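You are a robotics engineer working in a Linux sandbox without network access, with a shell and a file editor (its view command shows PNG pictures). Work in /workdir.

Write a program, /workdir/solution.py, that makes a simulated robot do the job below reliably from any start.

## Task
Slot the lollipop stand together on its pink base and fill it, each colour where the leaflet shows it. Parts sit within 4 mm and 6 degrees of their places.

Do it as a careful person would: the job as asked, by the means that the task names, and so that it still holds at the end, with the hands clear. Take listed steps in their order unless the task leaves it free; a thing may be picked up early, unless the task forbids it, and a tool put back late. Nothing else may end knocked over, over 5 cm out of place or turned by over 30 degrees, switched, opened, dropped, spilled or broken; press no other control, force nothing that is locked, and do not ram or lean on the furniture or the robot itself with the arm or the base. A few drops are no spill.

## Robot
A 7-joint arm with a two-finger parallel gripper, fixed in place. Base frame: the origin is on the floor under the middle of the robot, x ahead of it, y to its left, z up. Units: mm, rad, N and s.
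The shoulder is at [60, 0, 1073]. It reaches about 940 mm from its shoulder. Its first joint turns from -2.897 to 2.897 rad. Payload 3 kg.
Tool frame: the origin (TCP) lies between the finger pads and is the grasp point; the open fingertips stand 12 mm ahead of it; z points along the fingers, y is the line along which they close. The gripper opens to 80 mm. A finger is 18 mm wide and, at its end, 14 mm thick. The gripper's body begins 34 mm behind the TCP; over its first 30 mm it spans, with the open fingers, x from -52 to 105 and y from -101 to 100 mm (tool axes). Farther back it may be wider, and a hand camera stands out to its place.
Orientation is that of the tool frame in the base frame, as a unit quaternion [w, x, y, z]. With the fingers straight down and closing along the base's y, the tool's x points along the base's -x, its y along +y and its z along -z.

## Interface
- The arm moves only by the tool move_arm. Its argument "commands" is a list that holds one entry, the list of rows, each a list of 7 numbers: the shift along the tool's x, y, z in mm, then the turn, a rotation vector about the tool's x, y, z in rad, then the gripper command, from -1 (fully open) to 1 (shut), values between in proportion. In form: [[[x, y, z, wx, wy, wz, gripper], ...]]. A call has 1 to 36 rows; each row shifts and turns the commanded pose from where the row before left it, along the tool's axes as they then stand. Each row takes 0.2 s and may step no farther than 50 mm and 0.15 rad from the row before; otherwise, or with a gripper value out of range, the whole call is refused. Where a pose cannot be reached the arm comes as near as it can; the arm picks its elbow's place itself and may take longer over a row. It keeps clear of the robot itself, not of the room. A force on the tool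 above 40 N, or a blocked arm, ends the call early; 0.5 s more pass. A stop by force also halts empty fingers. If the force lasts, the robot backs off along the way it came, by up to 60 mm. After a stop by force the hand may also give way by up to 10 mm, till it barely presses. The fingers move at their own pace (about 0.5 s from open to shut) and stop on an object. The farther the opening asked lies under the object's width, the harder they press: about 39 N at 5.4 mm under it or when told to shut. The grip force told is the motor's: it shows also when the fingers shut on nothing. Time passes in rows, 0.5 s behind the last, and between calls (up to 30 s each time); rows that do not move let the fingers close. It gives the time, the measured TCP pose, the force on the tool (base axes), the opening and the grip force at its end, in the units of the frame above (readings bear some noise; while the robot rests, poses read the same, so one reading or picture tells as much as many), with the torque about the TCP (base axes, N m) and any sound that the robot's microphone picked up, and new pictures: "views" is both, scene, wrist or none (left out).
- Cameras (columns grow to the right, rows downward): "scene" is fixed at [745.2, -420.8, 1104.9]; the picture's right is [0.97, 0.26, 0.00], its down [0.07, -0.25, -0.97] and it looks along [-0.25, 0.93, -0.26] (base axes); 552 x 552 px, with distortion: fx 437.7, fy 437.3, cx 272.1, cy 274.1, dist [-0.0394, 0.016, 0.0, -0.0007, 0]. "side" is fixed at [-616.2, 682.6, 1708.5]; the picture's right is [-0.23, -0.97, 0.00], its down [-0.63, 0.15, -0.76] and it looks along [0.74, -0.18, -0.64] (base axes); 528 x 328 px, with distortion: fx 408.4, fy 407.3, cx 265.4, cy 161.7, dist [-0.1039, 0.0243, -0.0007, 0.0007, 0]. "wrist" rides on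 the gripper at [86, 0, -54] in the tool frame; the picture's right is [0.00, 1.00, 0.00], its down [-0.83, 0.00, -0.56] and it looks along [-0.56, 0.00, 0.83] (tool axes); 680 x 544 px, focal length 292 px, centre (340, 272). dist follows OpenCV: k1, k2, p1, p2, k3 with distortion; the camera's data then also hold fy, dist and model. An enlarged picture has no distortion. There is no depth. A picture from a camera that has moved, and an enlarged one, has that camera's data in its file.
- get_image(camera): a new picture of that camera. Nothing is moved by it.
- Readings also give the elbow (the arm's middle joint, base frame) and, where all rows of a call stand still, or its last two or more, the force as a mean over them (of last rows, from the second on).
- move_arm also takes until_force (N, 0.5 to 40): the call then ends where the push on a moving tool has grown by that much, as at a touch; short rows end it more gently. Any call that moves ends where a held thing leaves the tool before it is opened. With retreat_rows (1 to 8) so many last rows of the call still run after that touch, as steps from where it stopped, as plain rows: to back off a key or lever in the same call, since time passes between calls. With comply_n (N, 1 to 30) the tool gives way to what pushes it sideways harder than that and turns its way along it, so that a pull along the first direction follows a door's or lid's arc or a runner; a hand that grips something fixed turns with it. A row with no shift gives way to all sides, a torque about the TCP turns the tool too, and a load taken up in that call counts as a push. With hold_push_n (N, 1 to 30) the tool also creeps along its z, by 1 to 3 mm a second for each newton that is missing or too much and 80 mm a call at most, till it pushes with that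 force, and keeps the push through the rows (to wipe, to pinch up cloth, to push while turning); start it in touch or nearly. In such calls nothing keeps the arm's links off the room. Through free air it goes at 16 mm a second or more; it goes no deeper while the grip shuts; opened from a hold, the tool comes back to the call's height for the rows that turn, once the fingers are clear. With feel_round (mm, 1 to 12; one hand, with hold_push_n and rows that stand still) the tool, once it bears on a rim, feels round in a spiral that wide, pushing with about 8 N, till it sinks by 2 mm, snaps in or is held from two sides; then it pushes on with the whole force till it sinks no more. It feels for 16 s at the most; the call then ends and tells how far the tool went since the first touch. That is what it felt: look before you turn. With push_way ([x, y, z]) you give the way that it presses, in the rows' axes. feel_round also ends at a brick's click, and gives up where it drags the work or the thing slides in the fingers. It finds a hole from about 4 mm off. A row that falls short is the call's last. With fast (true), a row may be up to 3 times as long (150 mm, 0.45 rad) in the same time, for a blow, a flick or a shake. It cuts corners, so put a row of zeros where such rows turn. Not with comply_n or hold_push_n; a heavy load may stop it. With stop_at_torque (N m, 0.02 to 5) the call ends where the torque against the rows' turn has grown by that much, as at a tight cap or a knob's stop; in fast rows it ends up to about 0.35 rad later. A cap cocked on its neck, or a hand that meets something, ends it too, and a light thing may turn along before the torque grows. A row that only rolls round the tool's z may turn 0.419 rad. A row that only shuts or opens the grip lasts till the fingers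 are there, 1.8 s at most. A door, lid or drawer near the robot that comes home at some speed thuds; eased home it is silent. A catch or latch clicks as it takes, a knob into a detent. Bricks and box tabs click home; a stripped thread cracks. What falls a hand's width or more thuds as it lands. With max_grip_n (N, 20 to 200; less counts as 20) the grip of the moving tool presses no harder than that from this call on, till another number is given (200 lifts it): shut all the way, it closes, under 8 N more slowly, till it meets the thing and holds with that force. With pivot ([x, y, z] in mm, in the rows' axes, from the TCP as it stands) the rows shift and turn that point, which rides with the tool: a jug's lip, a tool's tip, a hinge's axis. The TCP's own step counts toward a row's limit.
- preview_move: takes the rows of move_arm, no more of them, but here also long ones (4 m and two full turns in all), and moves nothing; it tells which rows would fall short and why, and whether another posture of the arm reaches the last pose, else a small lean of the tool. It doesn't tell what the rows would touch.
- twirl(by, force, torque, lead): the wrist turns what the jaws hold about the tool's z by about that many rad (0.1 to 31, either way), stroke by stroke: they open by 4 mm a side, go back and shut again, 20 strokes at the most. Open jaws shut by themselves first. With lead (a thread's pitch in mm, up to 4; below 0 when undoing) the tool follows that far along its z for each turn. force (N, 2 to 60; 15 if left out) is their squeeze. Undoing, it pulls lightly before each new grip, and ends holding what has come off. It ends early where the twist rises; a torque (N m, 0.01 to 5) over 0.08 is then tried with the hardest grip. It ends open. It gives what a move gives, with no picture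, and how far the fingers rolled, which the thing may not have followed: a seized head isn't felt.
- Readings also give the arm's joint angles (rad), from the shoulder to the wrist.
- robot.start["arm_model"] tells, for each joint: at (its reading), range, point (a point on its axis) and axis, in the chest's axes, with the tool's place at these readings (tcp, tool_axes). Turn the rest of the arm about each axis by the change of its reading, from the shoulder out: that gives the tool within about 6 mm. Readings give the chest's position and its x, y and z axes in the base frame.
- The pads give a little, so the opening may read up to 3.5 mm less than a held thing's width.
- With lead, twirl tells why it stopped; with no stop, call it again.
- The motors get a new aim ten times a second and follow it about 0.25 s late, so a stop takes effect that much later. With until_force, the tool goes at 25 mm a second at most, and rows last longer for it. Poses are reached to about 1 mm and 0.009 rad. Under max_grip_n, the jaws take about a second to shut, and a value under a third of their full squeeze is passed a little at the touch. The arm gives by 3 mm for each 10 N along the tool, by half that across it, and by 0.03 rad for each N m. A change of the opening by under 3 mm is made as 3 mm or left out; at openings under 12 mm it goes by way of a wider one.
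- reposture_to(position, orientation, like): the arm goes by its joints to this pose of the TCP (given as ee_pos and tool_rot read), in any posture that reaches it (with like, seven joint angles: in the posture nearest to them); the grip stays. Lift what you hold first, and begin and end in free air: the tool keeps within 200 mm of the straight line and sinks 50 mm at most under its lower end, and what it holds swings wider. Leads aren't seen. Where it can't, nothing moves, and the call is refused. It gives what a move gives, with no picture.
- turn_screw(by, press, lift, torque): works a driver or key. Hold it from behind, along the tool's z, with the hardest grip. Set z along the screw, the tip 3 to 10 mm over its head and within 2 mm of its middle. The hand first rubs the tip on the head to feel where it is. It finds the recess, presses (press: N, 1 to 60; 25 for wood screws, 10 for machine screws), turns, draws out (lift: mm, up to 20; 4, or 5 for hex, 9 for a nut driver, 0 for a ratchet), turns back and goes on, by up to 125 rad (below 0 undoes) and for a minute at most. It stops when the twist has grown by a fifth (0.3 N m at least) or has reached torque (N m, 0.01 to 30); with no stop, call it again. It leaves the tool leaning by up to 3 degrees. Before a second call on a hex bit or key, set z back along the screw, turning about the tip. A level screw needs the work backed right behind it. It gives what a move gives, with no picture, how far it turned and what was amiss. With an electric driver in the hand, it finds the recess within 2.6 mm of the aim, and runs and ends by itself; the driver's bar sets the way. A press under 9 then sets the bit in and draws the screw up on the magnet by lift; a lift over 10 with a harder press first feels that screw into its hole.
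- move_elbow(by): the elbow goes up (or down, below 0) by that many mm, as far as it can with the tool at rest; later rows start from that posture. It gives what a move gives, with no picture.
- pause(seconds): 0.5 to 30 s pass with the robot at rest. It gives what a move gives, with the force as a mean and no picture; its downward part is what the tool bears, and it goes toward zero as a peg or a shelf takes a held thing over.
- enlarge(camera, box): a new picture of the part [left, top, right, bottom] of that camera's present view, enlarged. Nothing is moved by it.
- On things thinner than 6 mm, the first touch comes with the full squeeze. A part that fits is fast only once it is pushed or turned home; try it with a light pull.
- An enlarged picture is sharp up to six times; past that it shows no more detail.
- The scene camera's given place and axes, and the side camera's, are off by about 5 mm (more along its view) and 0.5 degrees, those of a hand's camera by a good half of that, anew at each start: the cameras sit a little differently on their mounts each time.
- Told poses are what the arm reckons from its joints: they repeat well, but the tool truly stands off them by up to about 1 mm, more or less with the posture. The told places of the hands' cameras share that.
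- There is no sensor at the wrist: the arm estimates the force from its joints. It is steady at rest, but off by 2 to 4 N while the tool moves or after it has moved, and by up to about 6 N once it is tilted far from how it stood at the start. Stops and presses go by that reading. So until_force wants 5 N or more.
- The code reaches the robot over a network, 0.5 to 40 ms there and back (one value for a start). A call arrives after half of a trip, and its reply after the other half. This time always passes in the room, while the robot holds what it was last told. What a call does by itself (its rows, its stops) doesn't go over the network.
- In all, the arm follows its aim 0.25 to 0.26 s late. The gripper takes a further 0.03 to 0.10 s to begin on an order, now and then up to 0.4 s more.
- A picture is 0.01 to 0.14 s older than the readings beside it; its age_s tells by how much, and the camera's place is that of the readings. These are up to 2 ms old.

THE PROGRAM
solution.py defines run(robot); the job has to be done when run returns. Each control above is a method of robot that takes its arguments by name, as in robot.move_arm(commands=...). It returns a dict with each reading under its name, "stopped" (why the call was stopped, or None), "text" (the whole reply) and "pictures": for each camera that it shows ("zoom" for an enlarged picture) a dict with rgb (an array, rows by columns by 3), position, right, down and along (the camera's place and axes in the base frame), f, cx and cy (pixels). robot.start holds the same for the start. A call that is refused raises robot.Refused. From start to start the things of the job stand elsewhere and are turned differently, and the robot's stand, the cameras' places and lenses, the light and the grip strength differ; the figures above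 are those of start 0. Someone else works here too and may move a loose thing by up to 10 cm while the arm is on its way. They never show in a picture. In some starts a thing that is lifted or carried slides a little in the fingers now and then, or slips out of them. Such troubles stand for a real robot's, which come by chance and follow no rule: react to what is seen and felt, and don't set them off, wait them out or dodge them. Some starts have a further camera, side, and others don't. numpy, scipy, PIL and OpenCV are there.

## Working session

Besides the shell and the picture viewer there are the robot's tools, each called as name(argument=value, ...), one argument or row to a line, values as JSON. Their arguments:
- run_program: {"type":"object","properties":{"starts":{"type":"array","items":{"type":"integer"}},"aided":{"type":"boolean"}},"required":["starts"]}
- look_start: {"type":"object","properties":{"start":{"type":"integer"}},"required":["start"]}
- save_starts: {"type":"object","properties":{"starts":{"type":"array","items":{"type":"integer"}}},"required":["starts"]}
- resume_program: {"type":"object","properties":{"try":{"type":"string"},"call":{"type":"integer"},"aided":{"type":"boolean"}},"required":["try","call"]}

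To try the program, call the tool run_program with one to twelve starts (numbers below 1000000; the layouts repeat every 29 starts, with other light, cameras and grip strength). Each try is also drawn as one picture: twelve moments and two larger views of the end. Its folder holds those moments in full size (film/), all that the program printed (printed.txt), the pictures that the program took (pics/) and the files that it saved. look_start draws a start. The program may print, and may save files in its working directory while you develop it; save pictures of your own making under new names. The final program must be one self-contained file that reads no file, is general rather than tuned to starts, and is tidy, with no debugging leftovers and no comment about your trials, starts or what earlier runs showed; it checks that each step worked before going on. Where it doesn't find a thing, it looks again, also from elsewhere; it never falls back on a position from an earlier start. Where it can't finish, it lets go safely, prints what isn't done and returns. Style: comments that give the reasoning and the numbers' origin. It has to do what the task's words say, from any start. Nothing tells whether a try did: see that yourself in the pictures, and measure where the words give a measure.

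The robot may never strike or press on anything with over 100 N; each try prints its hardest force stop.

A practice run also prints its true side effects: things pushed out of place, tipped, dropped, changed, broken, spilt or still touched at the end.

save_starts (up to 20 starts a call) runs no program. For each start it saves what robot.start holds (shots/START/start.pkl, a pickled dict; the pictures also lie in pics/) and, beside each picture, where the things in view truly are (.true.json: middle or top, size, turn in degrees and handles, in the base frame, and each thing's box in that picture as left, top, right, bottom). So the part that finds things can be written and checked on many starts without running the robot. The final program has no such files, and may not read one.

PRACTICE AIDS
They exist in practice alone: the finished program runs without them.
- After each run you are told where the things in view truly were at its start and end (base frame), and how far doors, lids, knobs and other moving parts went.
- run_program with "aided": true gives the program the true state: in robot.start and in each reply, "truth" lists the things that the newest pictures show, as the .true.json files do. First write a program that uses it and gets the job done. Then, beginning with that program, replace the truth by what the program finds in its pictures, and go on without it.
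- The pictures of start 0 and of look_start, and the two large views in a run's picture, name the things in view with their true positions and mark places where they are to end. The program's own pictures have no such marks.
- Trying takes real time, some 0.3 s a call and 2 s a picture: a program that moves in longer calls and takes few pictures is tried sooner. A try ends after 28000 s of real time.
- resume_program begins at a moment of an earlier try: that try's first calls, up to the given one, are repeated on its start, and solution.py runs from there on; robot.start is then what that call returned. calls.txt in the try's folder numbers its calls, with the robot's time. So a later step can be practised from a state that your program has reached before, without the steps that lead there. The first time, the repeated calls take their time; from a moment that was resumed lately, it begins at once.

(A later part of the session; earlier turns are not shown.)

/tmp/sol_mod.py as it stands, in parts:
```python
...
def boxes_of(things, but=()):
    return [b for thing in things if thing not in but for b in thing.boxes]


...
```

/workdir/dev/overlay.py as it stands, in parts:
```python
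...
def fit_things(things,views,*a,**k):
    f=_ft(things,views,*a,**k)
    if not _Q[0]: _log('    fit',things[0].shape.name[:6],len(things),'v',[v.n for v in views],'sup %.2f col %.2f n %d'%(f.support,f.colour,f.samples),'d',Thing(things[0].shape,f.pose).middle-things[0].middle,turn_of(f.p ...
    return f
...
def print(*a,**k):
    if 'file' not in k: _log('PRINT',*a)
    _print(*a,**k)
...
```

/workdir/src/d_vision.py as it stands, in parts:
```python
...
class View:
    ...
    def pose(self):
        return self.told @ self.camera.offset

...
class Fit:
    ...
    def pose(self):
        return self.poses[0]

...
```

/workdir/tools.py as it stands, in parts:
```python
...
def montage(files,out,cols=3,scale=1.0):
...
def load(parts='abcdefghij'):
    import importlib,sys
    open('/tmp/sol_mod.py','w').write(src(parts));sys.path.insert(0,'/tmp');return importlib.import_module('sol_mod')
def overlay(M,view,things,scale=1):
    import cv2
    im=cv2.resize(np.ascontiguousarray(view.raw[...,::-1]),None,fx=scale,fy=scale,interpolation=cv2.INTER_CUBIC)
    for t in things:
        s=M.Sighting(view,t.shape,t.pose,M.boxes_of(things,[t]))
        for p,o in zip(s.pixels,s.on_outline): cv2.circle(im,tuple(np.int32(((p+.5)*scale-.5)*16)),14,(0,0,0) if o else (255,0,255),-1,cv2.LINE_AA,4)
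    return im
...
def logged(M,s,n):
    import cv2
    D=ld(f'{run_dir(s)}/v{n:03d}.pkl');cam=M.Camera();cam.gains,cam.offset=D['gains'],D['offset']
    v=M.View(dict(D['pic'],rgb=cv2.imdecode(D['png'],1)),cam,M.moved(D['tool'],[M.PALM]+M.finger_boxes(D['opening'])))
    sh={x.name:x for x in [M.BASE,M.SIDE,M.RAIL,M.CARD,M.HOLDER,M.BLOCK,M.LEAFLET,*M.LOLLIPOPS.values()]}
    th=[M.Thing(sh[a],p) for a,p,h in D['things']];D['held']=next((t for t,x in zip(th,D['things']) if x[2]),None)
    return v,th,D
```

```bash
cd /workdir && cat src/f_arm.py src/g_planning.py src/h_stand.py
```

```text
# ---------------------------------------------------------------------------------------------------------------------
# Driving the robot
# ---------------------------------------------------------------------------------------------------------------------

class Arm:
    """The robot's controls in terms of poses. Rows add up on the commanded pose, so that is tracked here as aim."""

    def __init__(self, robot):
        self.robot, self.kinematics, self.camera = robot, Kinematics(robot.start), Camera()
        self.read(robot.start)
        self.aim, self.width = self.tool, self.opening

    def read(self, reading):
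        w, x, y, z = reading["tool_rot"]
        self.tool = shift(reading["ee_pos"]) @ turn(Rotation.from_quat([x, y, z, w]).as_rotvec())
        self.posture, self.opening = np.array(reading["joint angles"]), reading["opening"]
        self.force, self.stopped = np.array(reading["force"]), reading["stopped"]
        if self.stopped:
            self.aim = self.tool
        return reading

    def move(self, goal, step=15, **options):
        """A straight move, in rows of step mm, with a last row in which the arm comes to rest."""
        distance, angle = apart(self.aim, goal)
        count = int(np.clip(np.ceil(max(distance / step, angle / 0.08)), 1, 35))
        way, twist = (inv(self.aim) @ goal)[:3, 3] / count, turn_of(inv(self.aim) @ goal) / count
        rows = [[*carry(turn(-k * twist), way), *twist] for k in range(count)] + [[0] * 6]
        rows = np.c_[rows, np.full(len(rows), np.clip(1 - self.width / 40, -1, 1))]
        reading = self.robot.move_arm(commands=[rows.tolist()], **options)
        self.aim = goal
        return self.read(reading)

    def reposture(self, posture):
        goal = self.kinematics.forward(posture)[0][0]
        x, y, z, w = Rotation.from_matrix(goal[:3, :3]).as_quat().tolist()
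        reading = self.robot.reposture_to(position=goal[:3, 3].tolist(), orientation=[w, x, y, z], like=posture.tolist())
        self.aim = goal
        self.read(reading)

    def set_fingers(self, width):
        self.width = min(width, 80)
        self.move(self.aim)

    def picture(self):
        return self.robot.get_image(camera="wrist")["pictures"]["wrist"]

    def view_of(self, picture):
        return View(picture, self.camera, moved(self.tool, [PALM, *finger_boxes(self.opening)]))

    def look(self):
        return self.view_of(self.picture())

    def look_closely(self, view, points):
        """An enlarged view of the points, from where the given view was taken."""
        pixels, size = view.project(points), np.array(view.rgb.shape[1::-1])
        low, high = np.clip(pixels.min(0) - 25, 0, size - 60), np.clip(pixels.max(0) + 25, 60, size)
        reply = self.robot.enlarge(camera="wrist", box=[int(bound) for bound in (*low, *high)])
        return self.view_of(reply["pictures"]["zoom"])

    def balance_white(self):
        """Sets the camera's gains so that the white shanks of the open fingers come out grey."""
        view = self.look()
        shanks = np.array([[[10, s * (self.opening / 2 + 12 + back / 2), -back] for back in range(10, 20)]
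                           for s in (1, -1)])
        white = np.median(view.sample(view.project(carry(self.tool, shanks))), (0, 1))
        self.camera.gains = np.float32(white.max() / white)


# ---------------------------------------------------------------------------------------------------------------------
# Planning grips and routes
# ---------------------------------------------------------------------------------------------------------------------

IMPOSSIBLE = 1000.0
STAND_OFF = 60.0  # the hand comes in and leaves along its fingers by this much
BALL_WIDTH, BALL_AHEAD = 26.0, 4.5  # a ball sinks into the pads' grooves; held this far out, the tips clear the table
ROBOT_STAND = [box(-130, 150, -100, 100, 0, 1000), box(-400, -130, -300, 300, 0, 2000)]  # column and camera pole


def crowding(room, least, ample):
    """A cost that grows as the room shrinks from ample to least."""
    return np.where(room < least, IMPOSSIBLE, 3 * np.clip((ample - room) / (ample - least), 0, 1) ** 2)


def raised(pose, height):
    return shift(height * Z) @ pose


def backed(tool, distance=STAND_OFF):
    return tool @ shift(-distance * Z)


def spread_over(poses, balls):
    """Centres (poses, balls, 3) and radii of balls that ride with each of the poses."""
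    poses = np.array(poses)
    return balls[:, :3] @ poses[:, :3, :3].transpose(0, 2, 1) + poses[:, None, :3, 3], balls[:, 3]


def tools_round(point, azimuth, tilts):
    """Tool poses at a point, from all sides, with the fingers closing along a level line."""
    return [shift(point) @ turn((azimuth + aside * DEG) * Z) @ turn(tilt * DEG * Y) @ DOWN
            for aside in range(0, 360, 15) for tilt in tilts]


def grips_to_fit(thing):
    """Cost, tool pose and width of each grip in which the hand camera sees what has to be slotted in."""
    if isinstance(thing.shape, Lollipop):
        # By the ball, the stick slanting towards the camera: its tip is then seen, and the hand keeps off the card.
        stick = -thing.pose[:3, 2]
        for tool in tools_round(thing.pose[:3, 3], heading(stick), range(-54, 55, 9)):
            x, y, z = stick @ tool[:3, :3]
            slant = np.arctan2(x, z) / DEG
            if abs(y) < 0.55 and 30 < slant < 58:
                yield ((slant - 45) / 14) ** 2 + (y / 0.45) ** 2, backed(tool, BALL_AHEAD), BALL_WIDTH
        return
    if thing.shape is SIDE:  # by the two edges of its post, so that the camera faces the panel
        spots = [(0, shift(POST_X, 0, SIDE_HEIGHT - 17) @ turn(s * np.pi / 2 * Z)) for s in (1, -1)]
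        width, leans = POST_WIDTH, (0, 12, 24, 36, -12, -24)
    else:  # from above and off the middle, so that the camera looks down past the near end
        width, top, offsets = ((RAIL_WIDTH, RAIL_HEIGHT - 6, (28, 5, 50)) if thing.shape is RAIL
                               else (CARD_THICKNESS, CARD_HEIGHT - 10, (45, 65)))
        spots = [(abs(x - offsets[0]) / 30, turn(angle * Z) @ shift(-x, 0, top))
                 for x in offsets for angle in (0, np.pi)]
        leans = (0, 12, 24, -12, -24)
    for (cost, spot), lean in itertools.product(spots, leans):
        yield cost + (lean / 30) ** 2, thing.pose @ spot @ DOWN @ turn(-lean * DEG * Y), width


def grips_to_shift(thing):
    """As above, for merely laying a thing elsewhere. Any grip on a lollipop will do that keeps off its frill."""
    if not isinstance(thing.shape, Lollipop):
        yield from grips_to_fit(thing)
        return
    stick = -thing.pose[:3, 2]
    for tool in tools_round(thing.pose[:3, 3], heading(stick), range(-36, 37, 12)):
        sideways, steepness = abs(stick @ tool[:3, 1]), -tool[2, 2]
        if sideways < 0.55:
            yield 2 * sideways + 3 * (1 - steepness), backed(tool, BALL_AHEAD), BALL_WIDTH
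        if sideways < 0.05:
            yield 4 + 6 * (1 - steepness), shift((STICK_START + 12) * stick) @ backed(tool, 6), 2 * STICK_RADIUS


def alike_poses(shape, pose):
    """The poses in which a shape fills the same room."""
    count = 24 if isinstance(shape, Lollipop) else 1 if shape is SIDE else 2
    return [pose @ turn(2 * np.pi * k / count * Z) for k in range(count)]


def nearest_alike(shape, pose, near):
    if isinstance(shape, Lollipop):
        return shift(pose[:3, 3]) @ swing(near[:3, 2], pose[:3, 2]) @ shift(-near[:3, 3]) @ near
    return min(alike_poses(shape, pose), key=lambda alike: apart(alike, near)[1])


class Reach(typing.NamedTuple):
    """How the hand takes or leaves a thing."""
    cost: float = IMPOSSIBLE
    tool: np.ndarray = None
    width: float = 0.0  # of the thing between the pads
    gap: float = 0.0  # of the open fingers
    rise: float = 0.0  # that lifts the thing clear of all else
    empty: np.ndarray = None  # posture from which the empty hand moves in
    laden: np.ndarray = None  # posture with the thing lifted


def cheapest(reaches):
    return sorted(reaches, key=lambda reach: reach.cost)


class Planner:
    """Plans over the scene's table, among the given things."""

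    def __init__(self, kinematics, scene, things):
        self.kinematics, self.scene, self.things = kinematics, scene, things
        self.boxes, self.floor = ROBOT_STAND + boxes_of(things), scene.table_height

    def room(self, centres, radii):
        return np.minimum(room_round(centres, radii, self.boxes), (centres[..., 2] - radii).min(1) - self.floor)

    def rise_for(self, shape, pose):
        rises = np.arange(40, 141, 10)
        rooms = self.room(*spread_over([raised(pose, rise) for rise in rises], shape.balls))
        return rises[np.argmax(rooms >= min(20, rooms.max()))]

    def for_hand(self, tool, width, rise, cost=0.0):
        """Weighs a pose of the hand alone. Its tips may come close to the table, whose height is known well."""
        way = [backed(tool, distance) for distance in (0, 12, 25, 40, STAND_OFF)]
        way += [raised(tool, height) for height in np.linspace(0, rise, 5)[1:]]
        cost += crowding(self.room(*spread_over(way, HAND_BALLS)).min(), 4, 16)
        reaches = [Reach()]
        for gap, risk in ((round(width + 14), 0), (round(width + 7), 1)) if cost < IMPOSSIBLE else ():
            fingers = room_round(*spread_over(way, hand_balls(gap)[len(HAND_BALLS):]), self.boxes).min()
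            tips = min(pose[2, 3] - np.abs(pose[2, :3]) @ half for pose, half, _ in moved(tool, finger_boxes(gap)))
            risk += crowding(fingers, 0.5, 7) + crowding(tips - self.floor, -1, 1.5)
            reaches.append(Reach(cost + risk, tool, width, gap, rise))
            if risk < 1:
                break
        return cheapest(reaches)[0]

    def for_arm(self, reach):
        """Adds the best posture of the arm, and its cost."""
        postures = self.kinematics.postures(reach.tool) if reach.cost < IMPOSSIBLE else []
        if len(postures):
            rooms = self.room(*self.kinematics.arm_balls(postures)[1:])
            costs = self.kinematics.strain(postures) + crowding(rooms, 8, 45)
            for index in np.argsort(costs)[:12:4]:
                empty, laden = (self.kinematics.follow(postures[index], end)
                                for end in (backed(reach.tool), raised(reach.tool, reach.rise)))
                if costs[index] < IMPOSSIBLE and empty is not None and laden is not None:
                    return reach._replace(cost=reach.cost + costs[index], empty=empty, laden=laden)
        return Reach()

    def delivery(self, shape, hold, width, goals, bound=IMPOSSIBLE):
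        """The best way to leave a thing at one of alike goals, given its pose in the tool frame."""
        best, rise = Reach(), self.rise_for(shape, goals[0])
        for reach in cheapest(self.for_hand(goal @ inv(hold), width, rise) for goal in goals):
            if reach.cost < min(best.cost, bound):
                best = cheapest([best, self.for_arm(reach)])[0]
        return best

    def picks(self, thing, grips):
        """The grips for which the hand has room. A thing that lies under another is taken only if need be."""
        lifted = spread_over([raised(thing.pose, height) for height in (3, 6, 10, 15)], thing.shape.balls)
        covered = room_round(*lifted, boxes_of(t for t in self.things if isinstance(t.shape, Part))).min() < -1.5
        rise = self.rise_for(thing.shape, thing.pose)
        return cheapest(self.for_hand(tool, width, rise, cost + 3 * covered) for cost, tool, width in grips)

    def transfer(self, thing, picks, goals, bound=IMPOSSIBLE):
        """The best of the picks for bringing the thing to a goal, with the cost of the whole."""
        best = Reach()
        for pick in picks:
            pick = self.for_arm(pick) if pick.cost < bound else pick
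            if pick.cost < bound:
                hold = inv(pick.tool) @ thing.pose
                total = pick.cost + self.delivery(thing.shape, hold, pick.width, goals, bound - pick.cost).cost
                if total < bound:
                    best, bound = pick._replace(cost=total), total - 0.3  # a smaller gain is not worth the search
        return best

    def fitting(self, thing, goal):
        return self.transfer(thing, self.picks(thing, grips_to_fit(thing)), alike_poses(thing.shape, goal))

    def free_spots(self, thing):
        """Poses in which the thing could lie on the table within easy reach, the roomy and near ones first."""
        lying = shift(-thing.pose[:3, 3]) @ thing.pose
        if isinstance(thing.shape, Lollipop):
            dip = np.arcsin((BALL_RADIUS - STICK_RADIUS) / (STICK_END - STICK_RADIUS))
            axis, height = np.cos(dip) * level(heading(lying[:3, 2])) + np.sin(dip) * Z, BALL_RADIUS
        else:
            axis, height = Z, 0
        lying = raised(swing(lying[:3, 2], axis) @ lying, self.floor + height)
        spots = [shift(self.kinematics.shoulder * [1, 1, 0] + radius * level(azimuth * DEG)) @ turn(yaw * DEG * Z) @ lying
                 for radius in range(380, 760, 45) for azimuth in range(-150, 150, 5) for yaw in range(0, 360, 45)]
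        spots = [spot for spot in spots if self.scene.from_edge(spot[:3, 3]) > 55
                 and min(map(self.scene.from_edge, carry(spot, thing.shape.feet))) > 45]
        rooms = room_round(*spread_over(spots, thing.shape.balls), self.boxes)
        costs = crowding(rooms, 15, 55) + [norm(spot[:3, 3] - thing.pose[:3, 3]) / 300 for spot in spots]
        return [spots[index] for index in np.argsort(costs) if costs[index] < IMPOSSIBLE]

    def rooms_along(self, postures, balls):
        """The room round arm, hand and load at every 10 mm or so of moves from each posture to the next."""
        ends = spread_over(self.kinematics.forward(postures)[0], balls)[0]
        counts = 2 + norm(np.diff(ends, axis=0), axis=2).max(1) // 10
        dense = np.vstack([np.linspace(a, b, int(count)) for a, b, count in zip(postures, postures[1:], counts)])
        tools, centres, radii = self.kinematics.arm_balls(dense)
        return np.minimum(self.room(*spread_over(tools, balls)), self.room(centres, radii))

    def route(self, start, goal, balls):
        """Postures from start to goal. The TCP goes round the shoulder, as low as is clear, so nothing can fall far."""
        ends = self.kinematics.forward([start, goal])[0][:, :3, 3] - self.kinematics.shoulder
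        count = 2 + int(np.abs(goal - start).max() / 0.8)
        radii, azimuths, heights = (np.linspace(*pair, count) for pair in (norm(ends[:, :2], axis=1), heading(ends.T),
                                                                           ends[:, 2]))
        wanted = min(22, *(self.rooms_along(np.array([end, end]), balls)[0] - 3 for end in (start, goal)))
        best_room, best = -np.inf, None
        for rise in (None, 0, 40, 80, 120, 170, 230):
            points = np.c_[radii * np.cos(azimuths), radii * np.sin(azimuths),
                           heights if rise is None else np.full(count, heights.max() + rise)]
            between = self.kinematics.bend_to(np.linspace(start, goal, count), points + self.kinematics.shoulder)
            postures = np.array([start, *(p for p in between if min(norm(p - start), norm(p - goal)) > 0.03), goal])
            room = self.rooms_along(postures, balls).min()
            if room > best_room:
                best_room, best = room, postures[1:]
            if room >= wanted:
                break
        if best_room < min(wanted, 6):
            raise Retry("there is no clear way")
        return best


# ---------------------------------------------------------------------------------------------------------------------
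# The stand. Its frame is the base's: seen from the front, x runs to the right and y to the back.
# ---------------------------------------------------------------------------------------------------------------------

SLOT_FLOOR = BASE_HEIGHT - SLOT_DEPTH


class Place:
    """Where a part belongs, the places that bear it, and the thing that sits there."""

    def __init__(self, name, shape, pose, bearers):
        self.name, self.shape, self.pose, self.bearers, self.thing = name, shape, pose, bearers, None


class Stand:
    def __init__(self, base, rows):
        """places are in the order of the leaflet's steps."""
        self.base, self.rest = base, base.pose
        sides = [Place(name + " side", SIDE, shift(x, 0, SLOT_FLOOR) @ turn(np.pi / 2 * Z), [])
                 for name, x in (("left", -SLOT_X), ("right", SLOT_X))]
        rails = [Place(name + " rail", RAIL, shift(0, y, SLOT_FLOOR + height - RAIL_NOTCH), sides)
                 for name, (y, height) in zip(("back", "front"), SEATS)]
        card = Place("header card", CARD, shift(0, FORK_X, SLOT_FLOOR + FORK_FLOOR - CARD_NOTCH), sides)
        holes = [Place(f"{colour} lollipop in the {rail.name}", LOLLIPOPS[colour],
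                       rail.pose @ shift(x, 0, RAIL_HEIGHT - HOLE_DEPTH + STICK_END), [rail])
                 for rail, row in zip(rails, rows) for x, colour in zip(HOLE_XS, row)]
        self.places = [*sides, *rails[::-1], card, *holes]  # the low rail first: it spaces the sides for the high one

    @property
    def things(self):
        return [self.base] + [place.thing for place in self.places if place.thing]

    def due(self, place):
        """The pose that a part has in a stand without play."""
        return self.base.pose @ place.pose

    def opening(self, place):
        """The pose in which a part meets its bearers as they stand: a side can lean by 4 degrees in its slot."""
        due = self.due(place)
        foot = carry(due, place.shape.feet.mean(0) + RAIL_NOTCH * Z)
        offsets = [carry(bearer.thing.pose @ inv(self.due(bearer)), foot) - foot for bearer in place.bearers]
        return shift(np.mean(offsets, 0) * [1, 1, 0]) @ due if offsets else due

    def shift_to(self, pose):
        change = pose @ inv(self.base.pose)
        for thing in self.things:
            thing.pose = change @ thing.pose

    def fit(self, views, scene):
        """Brings the poses of base, sides and rails up to date. False if the stand is not seen where it was."""
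        self.shift_to(self.rest)
        frame = [thing for thing in self.things if thing.shape in (BASE, SIDE, RAIL)]
        local = [inv(self.rest) @ thing.pose for thing in frame]
        whole = np.array([1.5, 1.5, 1, 0.003, 0.003, 0.008])

        def arrange(values):
            base = self.rest @ shift((values[:6] * whole)[:3]) @ turn((values[:6] * whole)[3:])
            return [base] + [base @ pose @ (shift(0.4 * a, 0.3 * b, 0) @ turn(0.025 * c * X) if thing.shape is SIDE
                                            else shift(1.5 * a, 0.5 * b, 0.4 * c))
                             for thing, pose, (a, b, c) in zip(frame[1:], local[1:], values[6:].reshape(-1, 3))]

        fit = Fit([thing.shape for thing in frame], views, arrange, 3 + 3 * len(frame), boxes_of(scene.things, frame))
        if fit.share > 0.5:
            self.shift_to(fit.pose)
            for thing, pose in zip(frame, fit.poses):
                thing.pose = pose
        return fit
```

```bash
cd /workdir && cat src/i_job.py dev/overlay.py
```

```text
# ---------------------------------------------------------------------------------------------------------------------
# The job
# ---------------------------------------------------------------------------------------------------------------------

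TOUCH = 9.0  # N; the force reading is off by up to 4 N on the move
AWKWARD = 4.5  # a dearer grip than this is so cramped that the thing is better laid elsewhere first


class Job:
    def __init__(self, robot):
        self.arm, self.scene = Arm(robot), Scene()
        self.stand = None
        self.held, self.hold, self.pick = None, None, None  # the thing in the hand, its pose there, how it was taken

    def planner(self, but=None, also=()):
        things = [thing for thing in (*self.scene.things, *also) if thing not in (but, self.held)]
        return Planner(self.arm.kinematics, self.scene, things)

    @property
    def base(self):
        return self.scene.all(BASE)[0]

    def loose(self, shape):
        return [thing for thing in self.scene.all(shape) if thing not in self.stand.things]

    # Moving ----------------------------------------------------------------------------------------------------------

    def check_hold(self):
        if self.held:
            self.held.pose = self.arm.tool @ self.hold
            if self.arm.opening < 0.4 * self.pick.width:
                lost, self.held = self.held, None
                self.scene.things.remove(lost)
                raise Retry(f"the {lost.shape.name} has slipped out")

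    def move(self, goal, **options):
        self.arm.move(goal, **options)
        self.check_hold()

    def travel(self, posture):
        balls = hand_balls(round(self.arm.opening))
        if self.held:
            load = self.held.shape.balls
            balls = np.vstack([balls, np.c_[carry(self.hold, load[:, :3]), load[:, 3]]])
        for waypoint in self.planner().route(self.arm.posture, posture, balls):
            self.arm.reposture(waypoint)
            self.check_hold()
            if self.arm.stopped:
                raise Retry("the arm was stopped on its way")

    # Looking ---------------------------------------------------------------------------------------------------------

    def look_from(self, tools):
        views = []
        for tool in tools:
            reach = self.planner().for_arm(self.planner().for_hand(backed(tool, -STAND_OFF), 66, 0))
            if reach.cost < IMPOSSIBLE:
                self.travel(reach.empty)
                views.append(self.arm.look())
        return views

    def azimuth_of(self, point):
        return heading(point - self.arm.kinematics.shoulder)

    def overhead(self, azimuth, yaw=0.0, tilt=0.1, radius=480):
        """A pose for looking down, a little over shoulder height: nothing on a table reaches up there."""
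        point = self.arm.kinematics.shoulder + (radius + 120) * level(azimuth) - 120 * level(azimuth + yaw) + 30 * Z
        return shift(point) @ turn((azimuth + yaw) * Z) @ turn(tilt * Y) @ DOWN

    def look_round(self, azimuth):
        """Views of one part of the table from the left, the right and the front."""
        return self.look_from(self.overhead(azimuth, yaw * DEG, tilt, 450)
                              for yaw, tilt in ((-80, 0.25), (0, 0.55), (80, 0.25)))

    def sweep(self, azimuth):
        return self.look_from(self.overhead(azimuth + aside * DEG) for aside in (-50, -25, 0, 25))

    def find_base(self):
        """Turns from where the hand is until the base is seen, and learns the camera's place and the table from it."""
        first = self.azimuth_of(self.arm.tool[:3, 3])
        for aside in (0, 30, 60, -30, 90, -60, 120, -90, -120):
            for eye, direction in base_rays(self.look_from([self.overhead(first + aside * DEG)])):
                azimuth = self.azimuth_of(eye + 400 * direction / max(-direction[2], 0.3))  # about table height
                views = self.sweep(azimuth) + self.look_round(azimuth)
                rays = base_rays(views)
                middle = meeting_point(rays) if len(rays) > 1 else eye
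                for top in Plan(views, middle, 200, middle[2]).matches(["pink"], rectangle(236, 156),
                                                                       rectangle(276, 196))[:1]:
                    base = Thing(BASE, raised(top, -BASE_HEIGHT))
                    for _ in range(2):
                        fit = calibrate(self.arm.camera, base, views)
                        base.pose = fit.pose
                    if fit.good:
                        self.scene.things, self.scene.table_height = [base], base.pose[2, 3]
                        self.scene.table_outline = Plan(views, middle, 900, base.pose[2, 3]).table_outline()
                        return views
                    self.arm.camera.offset = np.eye(4)
        raise Stuck("the pink base was not found")

    def complete_scene(self, views):
        """Finds what is not known yet, looking from further places for as long as something is missing."""
        self.scene.find_missing(views)
        for aside in (-25, 20, -50, 0, 45):
            if not self.scene.missing():
                break
            views = views[-3:] + self.look_round(self.azimuth_of(self.base.middle) + aside * DEG)
            self.scene.find_missing(views)

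    def survey(self):
        self.arm.set_fingers(80)
        self.arm.balance_white()
        views = self.find_base()
        self.complete_scene(views)
        for leaflet in self.scene.all(LEAFLET):
            rows = read_leaflet(leaflet, views) or read_leaflet(
                leaflet, self.look_round(self.azimuth_of(carry(leaflet.pose, 150 * X))))
            if rows:
                self.choose_front()
                self.stand = Stand(self.base, rows)
                return
        raise Stuck("the leaflet could not be read")

    def look_again(self, near):
        """Forgets whatever is no longer where it was, and finds it anew."""
        self.arm.set_fingers(80)
        views = self.look_round(self.azimuth_of(near))
        self.fit_stand(views)
        for thing in [thing for thing in self.scene.things if thing not in self.stand.things]:
            fit = fit_things([thing], views, 2, 0.02, boxes_of(self.scene.things, [thing]))
            if fit.good and not self.scene.gone(thing, views):
                thing.pose = fit.pose
            elif fit.samples > 60:
                self.scene.things.remove(thing)
        self.complete_scene(views)

    def fit_stand(self, views):
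        if self.stand.fit(views, self.scene).share < 0.5:
            raise Retry("the stand is not where it was")

    def fit_held(self, views):
        """Measures the thing's pose in the hand. The pads fix it across them; along them it can slide and pivot."""
        turns = np.array([0.04] * 3 if isinstance(self.held.shape, Lollipop) else [0.008, 0.03, 0.008])
        for widen in (1, 5):
            fit = fit_things([self.held], views, (2 * widen, 1, 2 * widen), turns * widen,
                             boxes_of(self.scene.things, [self.held]), self.arm.tool)
            if fit.good:
                self.held.pose, self.hold = fit.pose, inv(self.arm.tool) @ fit.pose
                return
        raise Retry(f"the {self.held.shape.name} is not seen in the hand")

    # Taking and leaving ----------------------------------------------------------------------------------------------

    def take(self, thing, pick):
        self.arm.set_fingers(pick.gap)
        self.travel(pick.empty)
        tool = pick.tool
        for distance in (20, 0):  # it may be moved at any time, so it is looked at before each leg
            view = self.arm.look()
            fit = fit_things([thing], [view], (2.5, 2.5, 0.7), (0.015, 0.015, 0.04),
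                             boxes_of(self.scene.things, [thing]))
            if not fit.good or self.scene.gone(thing, [view]):
                self.move(backed(tool))
                raise Retry(f"the {thing.shape.name} is not where it was")
            change = fit.pose @ inv(thing.pose)
            tool = shift(carry(change, tool[:3, 3])) @ turn(turn_of(change) * Z) @ shift(-tool[:3, 3]) @ tool
            thing.pose = fit.pose
            self.move(backed(tool, distance), step=5, until_force=TOUCH)
        self.arm.set_fingers(0)
        if abs(self.arm.opening - pick.width) > min(4, 0.6 * pick.width):
            self.arm.set_fingers(pick.gap)
            self.move(backed(tool))
            raise Retry(f"the fingers missed the {thing.shape.name}")
        self.held, self.hold, self.pick = thing, inv(self.arm.tool) @ thing.pose, pick
        self.move(raised(self.arm.aim, pick.rise), step=8)
        self.fit_held([self.arm.look()])

    def release(self, gap):
        self.held.pose, self.held = self.arm.tool @ self.hold, None
        self.arm.set_fingers(gap)
        self.move(backed(self.arm.aim), step=8)

    def lay_elsewhere(self, thing, goal, coming):
        """Lays a thing where it can be taken for its goal, even once the coming parts stand. True if there is a way."""
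        now, later = self.planner(thing), self.planner(thing, coming)
        picks = cheapest(now.for_arm(pick) for pick in now.picks(thing, grips_to_shift(thing)))[:12]
        spots = (spot for spot in later.free_spots(thing)[:60] if later.fitting(Thing(thing.shape, spot), goal).cost < 3)
        for spot in itertools.islice(spots, 10 * (picks[0].cost < IMPOSSIBLE)):
            pick = now.transfer(thing, picks, [spot], picks[0].cost + 4)
            if pick.cost < IMPOSSIBLE:
                hold = inv(pick.tool) @ thing.pose
                self.take(thing, pick)
                drop = now.delivery(thing.shape, hold, pick.width, [spot])
                self.travel(drop.laden)
                self.move(raised(drop.tool, 12))
                self.move(drop.tool, step=2, until_force=TOUCH)
                self.release(drop.gap)
                return True
        return False

    def misfit(self, goal):
        """How far each foot of the held thing is from its place."""
        return carry(self.held.pose, self.held.shape.feet) - carry(goal, self.held.shape.feet)

    def sight(self, place):
        """Measures the held thing and the stand in one picture, so that the camera's own errors cancel. Gives the goal."""
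        view = self.arm.look()
        self.fit_held([view])
        self.fit_stand([view])
        return nearest_alike(place.shape, self.stand.opening(place), self.held.pose)

    def hover(self, goal, height):
        """Shifts the feet over the goal. The hand is not turned: it turns only in steps of half a degree."""
        for _ in range(3):
            off = self.misfit(raised(goal, height)).mean(0)
            if np.all(np.abs(off) < [0.55, 0.55, 1.5]):
                break
            self.move(shift(-off) @ self.arm.aim, step=5)

    def lower(self, goal):
        """Goes straight down until the thing bears. Gives how far its feet then are above the goal."""
        self.move(raised(self.arm.aim, -self.misfit(goal)[:, 2].mean() - 2), step=2, until_force=TOUCH)
        return self.misfit(goal)[:, 2].mean()

    def seat(self, place):
        shape = place.shape
        drop = self.planner().delivery(shape, self.hold, self.pick.width, alike_poses(shape, self.stand.due(place)))
        if drop.cost >= IMPOSSIBLE:
            raise Retry("the grip does not suit the place")
        self.travel(drop.laden)
        self.move(raised(self.sight(place), shape.entry + 5) @ inv(self.hold), step=8)
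        for aside in (0, 1, -1, 2, -2):
            goal = self.sight(place)
            self.hover(shift(aside * self.base.pose[:3, 0]) @ goal, shape.entry + 4)
            self.lower(goal)
            goal = self.sight(place)
            if self.misfit(goal)[:, 2].max() < 2.8:
                self.move(raised(self.arm.tool, 0.3))
                place.thing = self.held
                self.release(drop.gap)
                place.thing.pose = nearest_alike(shape, place.thing.pose, self.stand.due(place))
                self.fit_stand([self.arm.look()])
                return
            self.move(raised(self.arm.aim, shape.entry + 5 - self.misfit(goal)[:, 2].min()))
        self.move(raised(self.arm.aim, drop.rise))
        raise Stuck("it does not go in")

    # The steps -------------------------------------------------------------------------------------------------------

    def choose_front(self):
        """The base is the same both ways round. The stand faces the arm, and failing that the lollipops."""
        sweets = np.mean([thing.middle for thing in self.scene.things if isinstance(thing.shape, Lollipop)], 0)
        front = unit(self.arm.kinematics.shoulder - self.base.middle) + 0.6 * unit(sweets - self.base.middle)
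        self.base.pose = min(alike_poses(BASE, self.base.pose), key=lambda pose: pose[:3, 1] @ front)

    def coming(self, place):
        """Stand-ins for the parts that will be in the stand by the time this place is filled."""
        before = self.stand.places[:self.stand.places.index(place)]
        return [Thing(other.shape, self.stand.due(other)) for other in before if not other.thing]

    def clear_the_way(self):
        """Goes through the job in thought. What the growing stand would put out of reach is laid elsewhere now."""
        used = []
        for place in self.stand.places:
            goal, coming = self.stand.due(place), self.coming(place)
            costs = {thing: Planner(self.arm.kinematics, self.scene,
                                    [other for other in self.scene.things + coming if other not in (thing, *used)]
                                    ).fitting(thing, goal).cost for thing in self.loose(place.shape) if thing not in used}
            for thing in sorted(costs, key=costs.get)[:1]:
                used.append(thing)
                if costs[thing] > AWKWARD and place.shape not in (SIDE, CARD):
                    self.lay_elsewhere(thing, goal, coming)

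    def fill(self, place):
        if not self.held:
            goal = self.stand.due(place)
            picks = {thing: self.planner(thing).fitting(thing, goal) for thing in self.loose(place.shape)}
            if not picks:
                raise Retry(f"no {place.shape.name} is to be seen")
            thing = min(picks, key=lambda thing: picks[thing].cost)
            if picks[thing].cost >= IMPOSSIBLE:
                if place.shape in (SIDE, CARD) or not self.lay_elsewhere(thing, goal, []):
                    raise Retry(f"the {place.shape.name} cannot be reached")
                return
            self.take(thing, picks[thing])
        self.seat(place)

    def keep_trying(self, step, *arguments):
        for _ in range(4):
            try:
                return step(*arguments)
            except Retry as trouble:
                print("Trying again:", trouble)
                if not self.held:
                    self.look_again(self.arm.tool[:3, 3])
        raise Stuck("a step kept failing")

    def do(self):
        self.survey()
        self.keep_trying(self.clear_the_way)
        for place in self.stand.places:
            while not place.thing:
                self.keep_trying(self.fill, place)
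        self.look_from([self.overhead(self.azimuth_of(self.base.middle))])


def run(robot):
    job = Job(robot)
    try:
        job.do()
    except Stuck as trouble:
        print("Not finished:", trouble)


# ======== DEV OVERLAY ========
import pickle,time,traceback
np.set_printoptions(precision=1,suppress=True,linewidth=220)
_L=open('log.txt','w');_J=[None];_N=[0];_TR=[[]];_T=[0];_C=[0]
def _log(*a): print('%5.0f c%-3d'%(_T[0],_C[0]),*a,file=_L,flush=True)
def _wrap(cls,name,before=None,after=None):
    f=getattr(cls,name)
    def g(self,*a,**k):
        if before: before(self,*a,**k)
        r=f(self,*a,**k)
        if after: after(self,r,*a,**k)
        return r
    setattr(cls,name,g)
class _Rob:
    def __init__(s,r): s.r=r;s.start=r.start;s.Refused=r.Refused
    def __getattr__(s,n):
        def g(**k):
            _C[0]+=1
            try: r=getattr(s.r,n)(**k)
            except s.Refused as e: _log('REFUSED',n,e);raise
            _T[0]=r.get('time_s',_T[0])
            if r.get('truth') and r.get('pictures'): _TR[0]=r['truth']
            ex={a:b for a,b in r.items() if a not in('stopped','text','time_s','ee_pos','tool_rot','force','ft_torque','opening','grip_force','joint angles','elbow','chest position','chest axes','pictures','truth','age_s') and 'mean' not in a and 'joints allow' not in a and a!='taken'}
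            if r.get('stopped') or ex: _log('   !',n,(r.get('stopped') or '').replace('the force on the tool changed by as much as was asked','TOUCH').split('; the commanded')[0][:150],ex,r.get('force'),r.get('opening'))
            return r
        return g
_CEN={'base':[0,0,12],'side':[0,0,87.5],'rail':[0,0,11],'card':[0,0,46],'panel holder':[0,0,13],'drilled block':[0,0,14],'leaflet':[0,96,133]}
def _err(t):
    c=carry(t.pose,_CEN.get(t.shape.name,[0,0,-31.8]))
    e=[(c-x['centre'],x['tilt']) for x in _TR[0] if t.shape.name in x['name']]
    return min(e,key=lambda v:norm(v[0])) if e else ''
def _saw(self,v,pic):
    j=_J[0];_N[0]+=1;v.n=_N[0]
    pickle.dump(dict(pic={k:x for k,x in pic.items() if k!='rgb'},png=cv2.imencode('.png',pic['rgb'])[1],tool=self.tool,opening=self.opening,posture=self.posture,gains=self.camera.gains,offset=self.camera.offset,
      things=[(t.shape.name,t.pose,t is j.held) for t in j.scene.things],h=j.scene.table_height,outline=j.scene.table_outline,truth=_TR[0]),open('v%03d.pkl'%v.n,'wb'))
_wrap(Arm,'view_of',after=_saw)
_ft=fit_things;_Q=[0]
def fit_things(things,views,*a,**k):
    f=_ft(things,views,*a,**k)
    if not _Q[0]: _log('    fit',things[0].shape.name[:6],len(things),'v',[v.n for v in views],'sup %.2f col %.2f n %d'%(f.support,f.colour,f.samples),'d',Thing(things[0].shape,f.pose).middle-things[0].middle,turn_of(f.pose@inv(things[0].pose))/DEG,'err',*_err(Thing(things[0].shape,f.pose)))
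    return f
def _q(v):
    def g(*a,**k): _Q[0]=v
    return g
def _fm(s,r,v): _Q[0]=0;_log('found',len(s.things),'missing',s.missing(),'cpu %.0f'%time.process_time())
_wrap(Scene,'find_missing',_q(1),_fm)
_wrap(Job,'survey',after=lambda s,r:_log('cam',s.arm.camera.offset[:3,3],'table %.1f'%s.scene.table_height,[p.name[0] for p in s.stand.places[5:]]))
_wrap(Job,'take',lambda s,t,p:_log('TAKE',t.shape.name,t.pose[:3,3],'cost %.1f gap %d rise %d'%(p.cost,p.gap,p.rise),'z',p.tool[:3,2]*10,'cpu %.0f'%time.process_time()))
_wrap(Job,'seat',lambda s,p:_log('SEAT',p.name))
_wrap(Job,'release',lambda s,*a:_log('RELEASE',s.arm.force))
_wrap(Job,'lay_elsewhere',lambda s,t,*a:_log('LAY',t.shape.name),lambda s,r,*a:_log('laid',r))
_wrap(Job,'look_again',lambda s,*a:_log('LOOK AGAIN'))
_wrap(Job,'hover',after=lambda s,r,g,h:_log('  hover',*(s.misfit(g)@s.base.pose[:3,:3]),'F',s.arm.force))
_wrap(Job,'lower',after=lambda s,r,g,*a:_log('  lower',*(s.misfit(g)@s.base.pose[:3,:3]),'F',s.arm.force@s.base.pose[:3,:3]))
def _sf(s,f,views,sc):
    _log('    stand v',[v.n for v in views],'share %.2f n %d'%(_LF[0].share,_LF[0].samples),'d',(s.base.pose-s.rest)[:3,3]@s.rest[:3,:3],*[f"{p.name[0]}{(p.thing.middle-Thing(p.shape,s.due(p)).middle)@s.rest[:3,:3]}t{(_err(p.thing) or '??')[1]}" for p in s.places[:4] if p.thing])
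_LF=[None];_wrap(Fit,'__init__',after=lambda s,*a:_LF.__setitem__(0,s))
_wrap(Stand,'fit',after=_sf)
_wrap(Job,'sight',after=lambda s,r,p:_log('  misfit',*(s.misfit(r)@s.base.pose[:3,:3])))
_print=print
def print(*a,**k):
    if 'file' not in k: _log('PRINT',*a)
    _print(*a,**k)
_wrap(Job,'__init__',after=lambda s,*a:_J.__setitem__(0,s))
_run=run
def run(robot):
    try: _run(_Rob(robot))
    finally: print('t',_T[0],'calls',_C[0],'pics',_N[0],'cpu %.0f'%time.process_time())
```

```bash
cd /workdir && cat tools.py show.py dev/truthscene.py; tail -30 runs/013_start18/log.txt; python3 show.py 013_start18 54 53 x1.3
```

```text
import pickle,json,glob,numpy as np
def truth(s):
    th={}
    for f in sorted(glob.glob(f'/workdir/shots/{s}/pics/*.true.json')):
        for t in json.load(open(f))['things']:
            th[(t['name'],tuple(t.get('centre',t.get('top',[]))))]=t
    return [t for k,t in sorted(th.items())]
def start(s):
    return pickle.load(open(f'/workdir/shots/{s}/start.pkl','rb'))
def montage(files,out,cols=3,scale=1.0):
    import cv2
    ims=[cv2.imread(f) if isinstance(f,str) else f for f in files]
    ims=[cv2.resize(i,None,fx=scale,fy=scale,interpolation=cv2.INTER_AREA if scale<1 else cv2.INTER_CUBIC) if scale!=1 else i for i in ims]
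    h=max(i.shape[0] for i in ims);w=max(i.shape[1] for i in ims)
    cols=min(cols,len(ims))
    W=np.zeros((h*((len(ims)+cols-1)//cols),w*cols,3),np.uint8)
    for k,i in enumerate(ims): W[(k//cols)*h:(k//cols)*h+i.shape[0],(k%cols)*w:(k%cols)*w+i.shape[1]]=i
    cv2.imwrite(out,W)
def proj(P,X):
    d=np.asarray(X,float)-P['position'];z=d@P['along']
    return np.stack([P['cx']+P['f']*(d@P['right'])/z,P['cy']+P['f']*(d@P['down'])/z],-1)
def rectify(P,o,a,b,ra,rb,k,grid=10):
    import cv2
    A,B=np.meshgrid(np.arange(ra[0],ra[1],1/k),np.arange(rb[1],rb[0],-1/k))
    uv=(proj(P,o+A[...,None]*a+B[...,None]*b)-.5).astype(np.float32)
    im=cv2.remap(P['rgb'][...,::-1].copy(),uv[...,0],uv[...,1],cv2.INTER_CUBIC)
    if grid:
        ov=im.copy()
        for x in range(int(np.ceil(ra[0]/grid))*grid,int(ra[1]),grid):
            u=int(round((x-ra[0])*k));cv2.line(ov,(u,0),(u,im.shape[0]),(255,0,0),1)
            if x%(2*grid)==0:
                for t in(im,ov):cv2.putText(t,str(x),(u-8,10),0,.35,(0,255,255),1)
        for y in range(int(np.ceil(rb[0]/grid))*grid,int(rb[1]),grid):
            v=int(round((rb[1]-y)*k));cv2.line(ov,(0,v),(im.shape[1],v),(255,0,0),1)
            if y%(2*grid)==0:
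                for t in(im,ov):cv2.putText(t,str(y),(0,v+3),0,.35,(0,255,255),1)
        im=cv2.addWeighted(im,.75,ov,.25,0)
    return im
def ld(f): return pickle.load(open(f,'rb'))
def src(parts='abcde'):
    return ''.join(open(f).read() for f in sorted(glob.glob('/workdir/src/*.py')) if f.split('/')[-1][0] in parts)
def load(parts='abcdefghij'):
    import importlib,sys
    open('/tmp/sol_mod.py','w').write(src(parts));sys.path.insert(0,'/tmp');return importlib.import_module('sol_mod')
def overlay(M,view,things,scale=1):
    import cv2
    im=cv2.resize(np.ascontiguousarray(view.raw[...,::-1]),None,fx=scale,fy=scale,interpolation=cv2.INTER_CUBIC)
    for t in things:
        s=M.Sighting(view,t.shape,t.pose,M.boxes_of(things,[t]))
        for p,o in zip(s.pixels,s.on_outline): cv2.circle(im,tuple(np.int32(((p+.5)*scale-.5)*16)),14,(0,0,0) if o else (255,0,255),-1,cv2.LINE_AA,4)
    return im
def run_dir(s): return sorted(glob.glob(f'/workdir/runs/*_start{s}'))[-1] if '_' not in str(s) else f'/workdir/runs/{s}'
def logged(M,s,n):
    import cv2
    D=ld(f'{run_dir(s)}/v{n:03d}.pkl');cam=M.Camera();cam.gains,cam.offset=D['gains'],D['offset']
    v=M.View(dict(D['pic'],rgb=cv2.imdecode(D['png'],1)),cam,M.moved(D['tool'],[M.PALM]+M.finger_boxes(D['opening'])))
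    sh={x.name:x for x in [M.BASE,M.SIDE,M.RAIL,M.CARD,M.HOLDER,M.BLOCK,M.LEAFLET,*M.LOLLIPOPS.values()]}
    th=[M.Thing(sh[a],p) for a,p,h in D['things']];D['held']=next((t for t,x in zip(th,D['things']) if x[2]),None)
    return v,th,D
import sys;from tools import *
import cv2
M=load();s=sys.argv[1];ims=[];sc=1.0
for a in sys.argv[2:]:
    if a.startswith('x'): sc=float(a[1:]);continue
    v,th,D=logged(M,s,int(a.rstrip('r')));im=overlay(M,v,[] if a.endswith('r') else th,sc);cv2.putText(im,a,(5,20),0,.7,(0,255,255),2);ims.append(im)
montage(ims,'v/m.png',max(1,int(2100/(680*sc))))
import sys,time;sys.path.insert(0,'/workdir')
from tools import *
def things_of(M,tr):
    from sol_mod import shift,turn,Z,X,DEG,Thing
    out=[]
    for t in tr:
        n=t['name'];c=np.array(t['centre'],float);R=turn(t['yaw']*DEG*Z)
        sh={'drilled block':M.BLOCK,'drilled rail':M.RAIL,'header card':M.CARD,'stand base':M.BASE,'stepped side':M.SIDE,'panel holder':M.HOLDER}.get(n)
        if sh: out.append(Thing(sh,shift(c)@R@shift(-t['size'][2]/2*Z)))
        elif 'lollipop' in n: out.append(Thing(M.LOLLIPOPS[n.split()[0]],shift(c)@R@turn(t['tilt']*DEG*X)@shift(31.8*Z)))
    return out
def scene_of(M,s):
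    from sol_mod import shift,turn,Z,X,DEG,Thing
    sc=M.Scene(740.,np.float32([[[-300,-500]],[[1500,-500]],[[1500,1500]],[[-300,1500]]]));sc.things=things_of(M,truth(s))
    if not sc.all(M.HOLDER): sc.things.append(Thing(M.HOLDER,sc.all(M.CARD)[0].pose@shift(0,44,-6)))
    return sc
  182 c140   misfit [-0.9 -0.   0.8] [-0.9  0.1  1.3]
  183 c141 RELEASE [-0.4  0.4  1.4]
  187 c144     stand v [44] share 0.94 n 1230 d [ 0.9  0.1 -1.4] l[0.6 0.2 1.7]t0 r[ 0.  -0.3  0.9]t0 f[-0.3  0.3  0.9]t0 b[0.3 0.1 0.9]t0
  187 c144 TAKE card [534.9 622.8 746.9] cost 0.9 gap 17 rise 50 z [ -0.1  -0.1 -10. ] cpu 25
  193 c150     fit card 1 v [45] sup 0.87 col 0.85 n 135 d [ 0.5 -0.5  0.7] [ 0.9 -0.7  0.1] err [-0.  -0.3  1.6] 0
  196 c152     fit card 1 v [46] sup 1.00 col 0.82 n 114 d [-0.1  0.2  0.3] [-0.   0.1  0. ] err [-0.1 -0.   1.9] 0
  201 c156     fit card 1 v [47] sup 0.71 col 0.74 n 110 d [-0.7  0.7 -0.1] [-0.5  0.5  0.2] err [0.3 0.1 1.4] 1
  201 c156 SEAT header card
  204 c159     fit card 1 v [48] sup 0.72 col 0.77 n 110 d [ 0.5 -0.8  0.2] [ 0.9 -0.2 -0.2] err [ 0.5 -0.8  1.7] 0
  204 c159     stand v [48] share 0.90 n 1262 d [-0.2  0.2 -1.4] l[0.7 0.3 1.7]t0 r[ 0.3 -0.3  0.9]t0 f[0.1 0.5 0.8]t0 b[0.9 0.1 0.8]t0
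  204 c159   misfit [-0.3 -0.1 58.5] [-0.3  0.4 62. ]
  206 c161     fit card 1 v [49] sup 0.80 col 0.77 n 110 d [ 0.1  0.1 -0.2] [-0.2  0.   0. ] err [ 0.6 -0.4  1.1] 1
  206 c161     stand v [49] share 0.90 n 1201 d [ 0.4  0.  -1.3] l[0.7 0.4 1.7]t0 r[ 0.1 -0.2  0.9]t0 f[-0.2  0.5  0.7]t0 b[0.6 0.2 0.8]t0
  206 c161   misfit [-0.  -0.2 41.8] [-0.   0.1 41.2]
  206 c161   hover [-0.  -0.2 41.8] [-0.   0.1 41.2] F [-0.7  1.2  0.4]
  211 c162   lower [-1.1  0.4  1. ] [-1.1  0.7  2.8] F [ 1.1 -3.1  7. ]
  211 c163     fit card 1 v [50] sup 0.91 col 0.74 n 100 d [-0.1  0.2 -0.7] [-0.3  0.2  0.1] err [ 0.  -0.8  0.8] 0
  211 c163     stand v [50] share 0.96 n 1108 d [ 0.2  0.2 -1.4] l[0.2 0.4 1.7]t0 r[-0.1 -0.1  0.9]t0 f[-0.3  0.5  0.7]t0 b[0.2 0.2 0.8]t0
  211 c163   misfit [ 0. -0.  1.] [0.  0.2 1.8]
  212 c164 RELEASE [-2.2 -1.8  1.1]
  216 c167     stand v [51] share 0.89 n 1389 d [ 0.  -0.1 -1.3] l[0.7 0.4 1.7]t0 r[ 0.4 -0.1  0.9]t0 f[-0.1  0.7  0.6]t0 b[0.7 0.3 0.8]t0
  216 c167 TAKE green lollipop [378.2 199.5 753.6] cost 1.0 gap 40 rise 40 z [ 3.4  4.8 -8.1] cpu 27
  228 c174     fit green  1 v [52] sup 1.00 col 0.98 n 64 d [ 0.2 -0.9 -1.4] [ 0.5 -0.3 -0. ] err [0.5 0.4 0.1] 81
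  230 c176     fit green  1 v [53] sup 0.93 col 0.96 n 64 d [-0.  -0.3  0.3] [ 0.9 -0.6 -0.1] err [0.4 0.2 0.1] 81
  235 c180     fit green  1 v [54] sup 0.16 col 1.00 n 51 d [-1.5 -2.2 -5.5] [-3.2  2.3 -0.2] err [-1.4 -2.6 -5.6] 81
  235 c180     fit green  1 v [54] sup 0.14 col 1.00 n 51 d [-1.5 -2.2 -5.6] [-3.   3.  -0.3] err [-1.3 -2.6 -5.6] 81
  235 c180 PRINT Trying again: the green lollipop is not seen in the hand
  235 c180 SEAT green lollipop in the back rail
  237 c182 REFUSED reposture_to it found no way there; nothing moved
  237 c182 PRINT t 236.9 calls 182 pics 54 cpu 28
```

View /workdir/v/m.png

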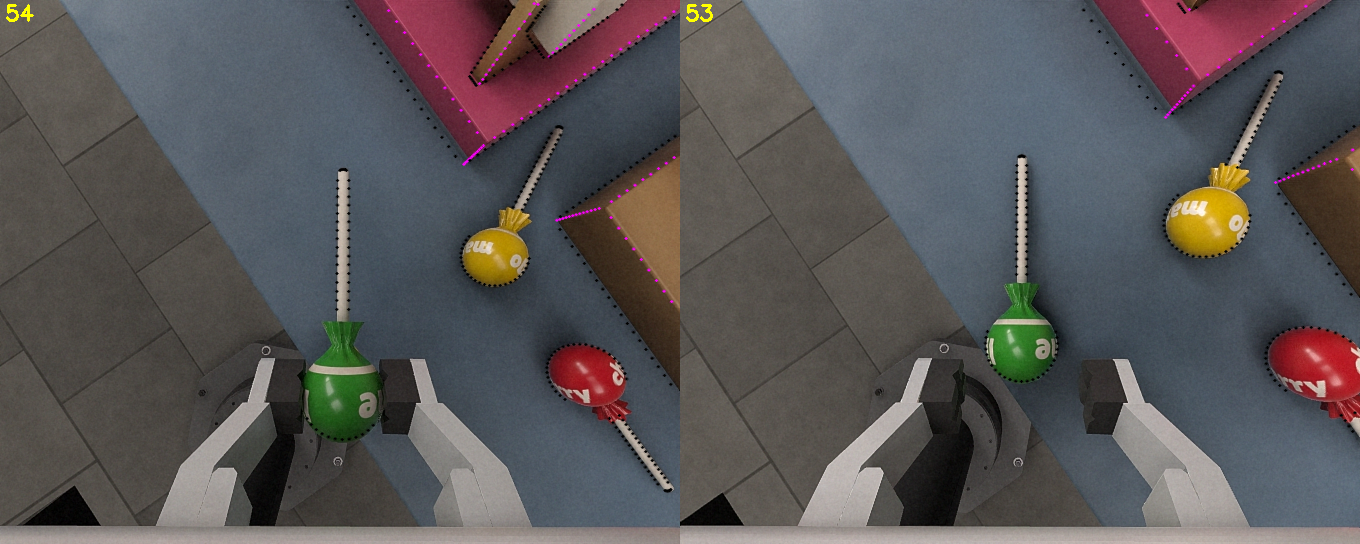

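```bash
cd /workdir && cat > /tmp/a.py <<'E'
import sys;sys.path.insert(0,'/workdir')
from tools import *
import cv2
M=load()
np.set_printoptions(precision=2,suppress=True,linewidth=200)
v,th,D=logged(M,'013_start18',54)
h=D['held']
im=overlay(M,v,th,3)[450:1400,800:1300]
f=M.fit_things([h],[v],(2,1,2),0.04,M.boxes_of(th,[h]),D['tool'])
print(f.values,f.support,f.share,np.sqrt(np.diag(f.covariance)))
print(M.inv(D['tool'])@h.pose)
h.pose=f.pose
print(M.inv(D['tool'])@h.pose)
im2=overlay(M,v,th,3)[450:1400,800:1300]
im3=overlay(M,v,th,3)[0:950,1000:2000]
montage([np.hstack([im,im2,im3])],'v/m.png')
for t in D['truth']: print(t['name'],t['centre'],t['yaw'],t['tilt'],t['size'])
print([ (t.shape.name,t.pose[:3,3]) for t in th if t.shape is M.BASE])
E
python3 /tmp/a.py
```

```text
[-1.53 -0.15  0.4  -0.04 -1.7   0.09] 0.15998632768693555 0.8235294117647058 [0.6  0.19 0.24 0.72 0.64 0.68]
[[ 0.35  0.56 -0.75 -0.64]
 [ 0.85 -0.53 -0.    0.17]
 [-0.4  -0.64 -0.66  4.77]
 [ 0.    0.    0.    1.  ]]
[[ 0.37  0.6  -0.7  -4.03]
 [ 0.85 -0.53 -0.01  0.02]
 [-0.38 -0.59 -0.71  5.5 ]
 [ 0.    0.    0.    1.  ]]
stand base [561.0, 358.0, 752.0] 90.0 0 [236.0, 156.0, 24.0]
stepped side [561.0, 451.0, 837.0] 0.0 0 [130.0, 6.0, 175.0]
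stepped side [561.0, 267.0, 837.0] 0.0 0 [130.0, 6.0, 175.0]
drilled rail [567.0, 358.0, 841.0] 90.0 0 [216.0, 30.0, 22.0]
drilled rail [520.0, 359.0, 796.0] -90.0 0 [216.0, 30.0, 22.0]
header card [609.0, 358.0, 934.0] -90.0 0 [216.0, 3.0, 92.0]
red lollipop [724.0, -67.0, 748.0] 140.0 81 [27.0, 27.0, 90.0]
yellow lollipop [743.0, 211.0, 748.0] -15.0 81 [27.0, 27.0, 90.0]
green lollipop [430.0, 2.0, 748.0] 5.0 81 [27.0, 27.0, 90.0]
green lollipop [396.0, 224.0, 788.0] -33.0 81 [27.0, 27.0, 90.0]
red lollipop [468.0, 97.0, 748.0] -177.0 81 [27.0, 27.0, 90.0]
yellow lollipop [491.0, 209.0, 748.0] -64.0 81 [27.0, 27.0, 90.0]
drilled block [560.0, 100.0, 754.0] -90.0 0 [180.0, 110.0, 28.0]
[('base', array([561.33, 359.41, 739.52]))]
```

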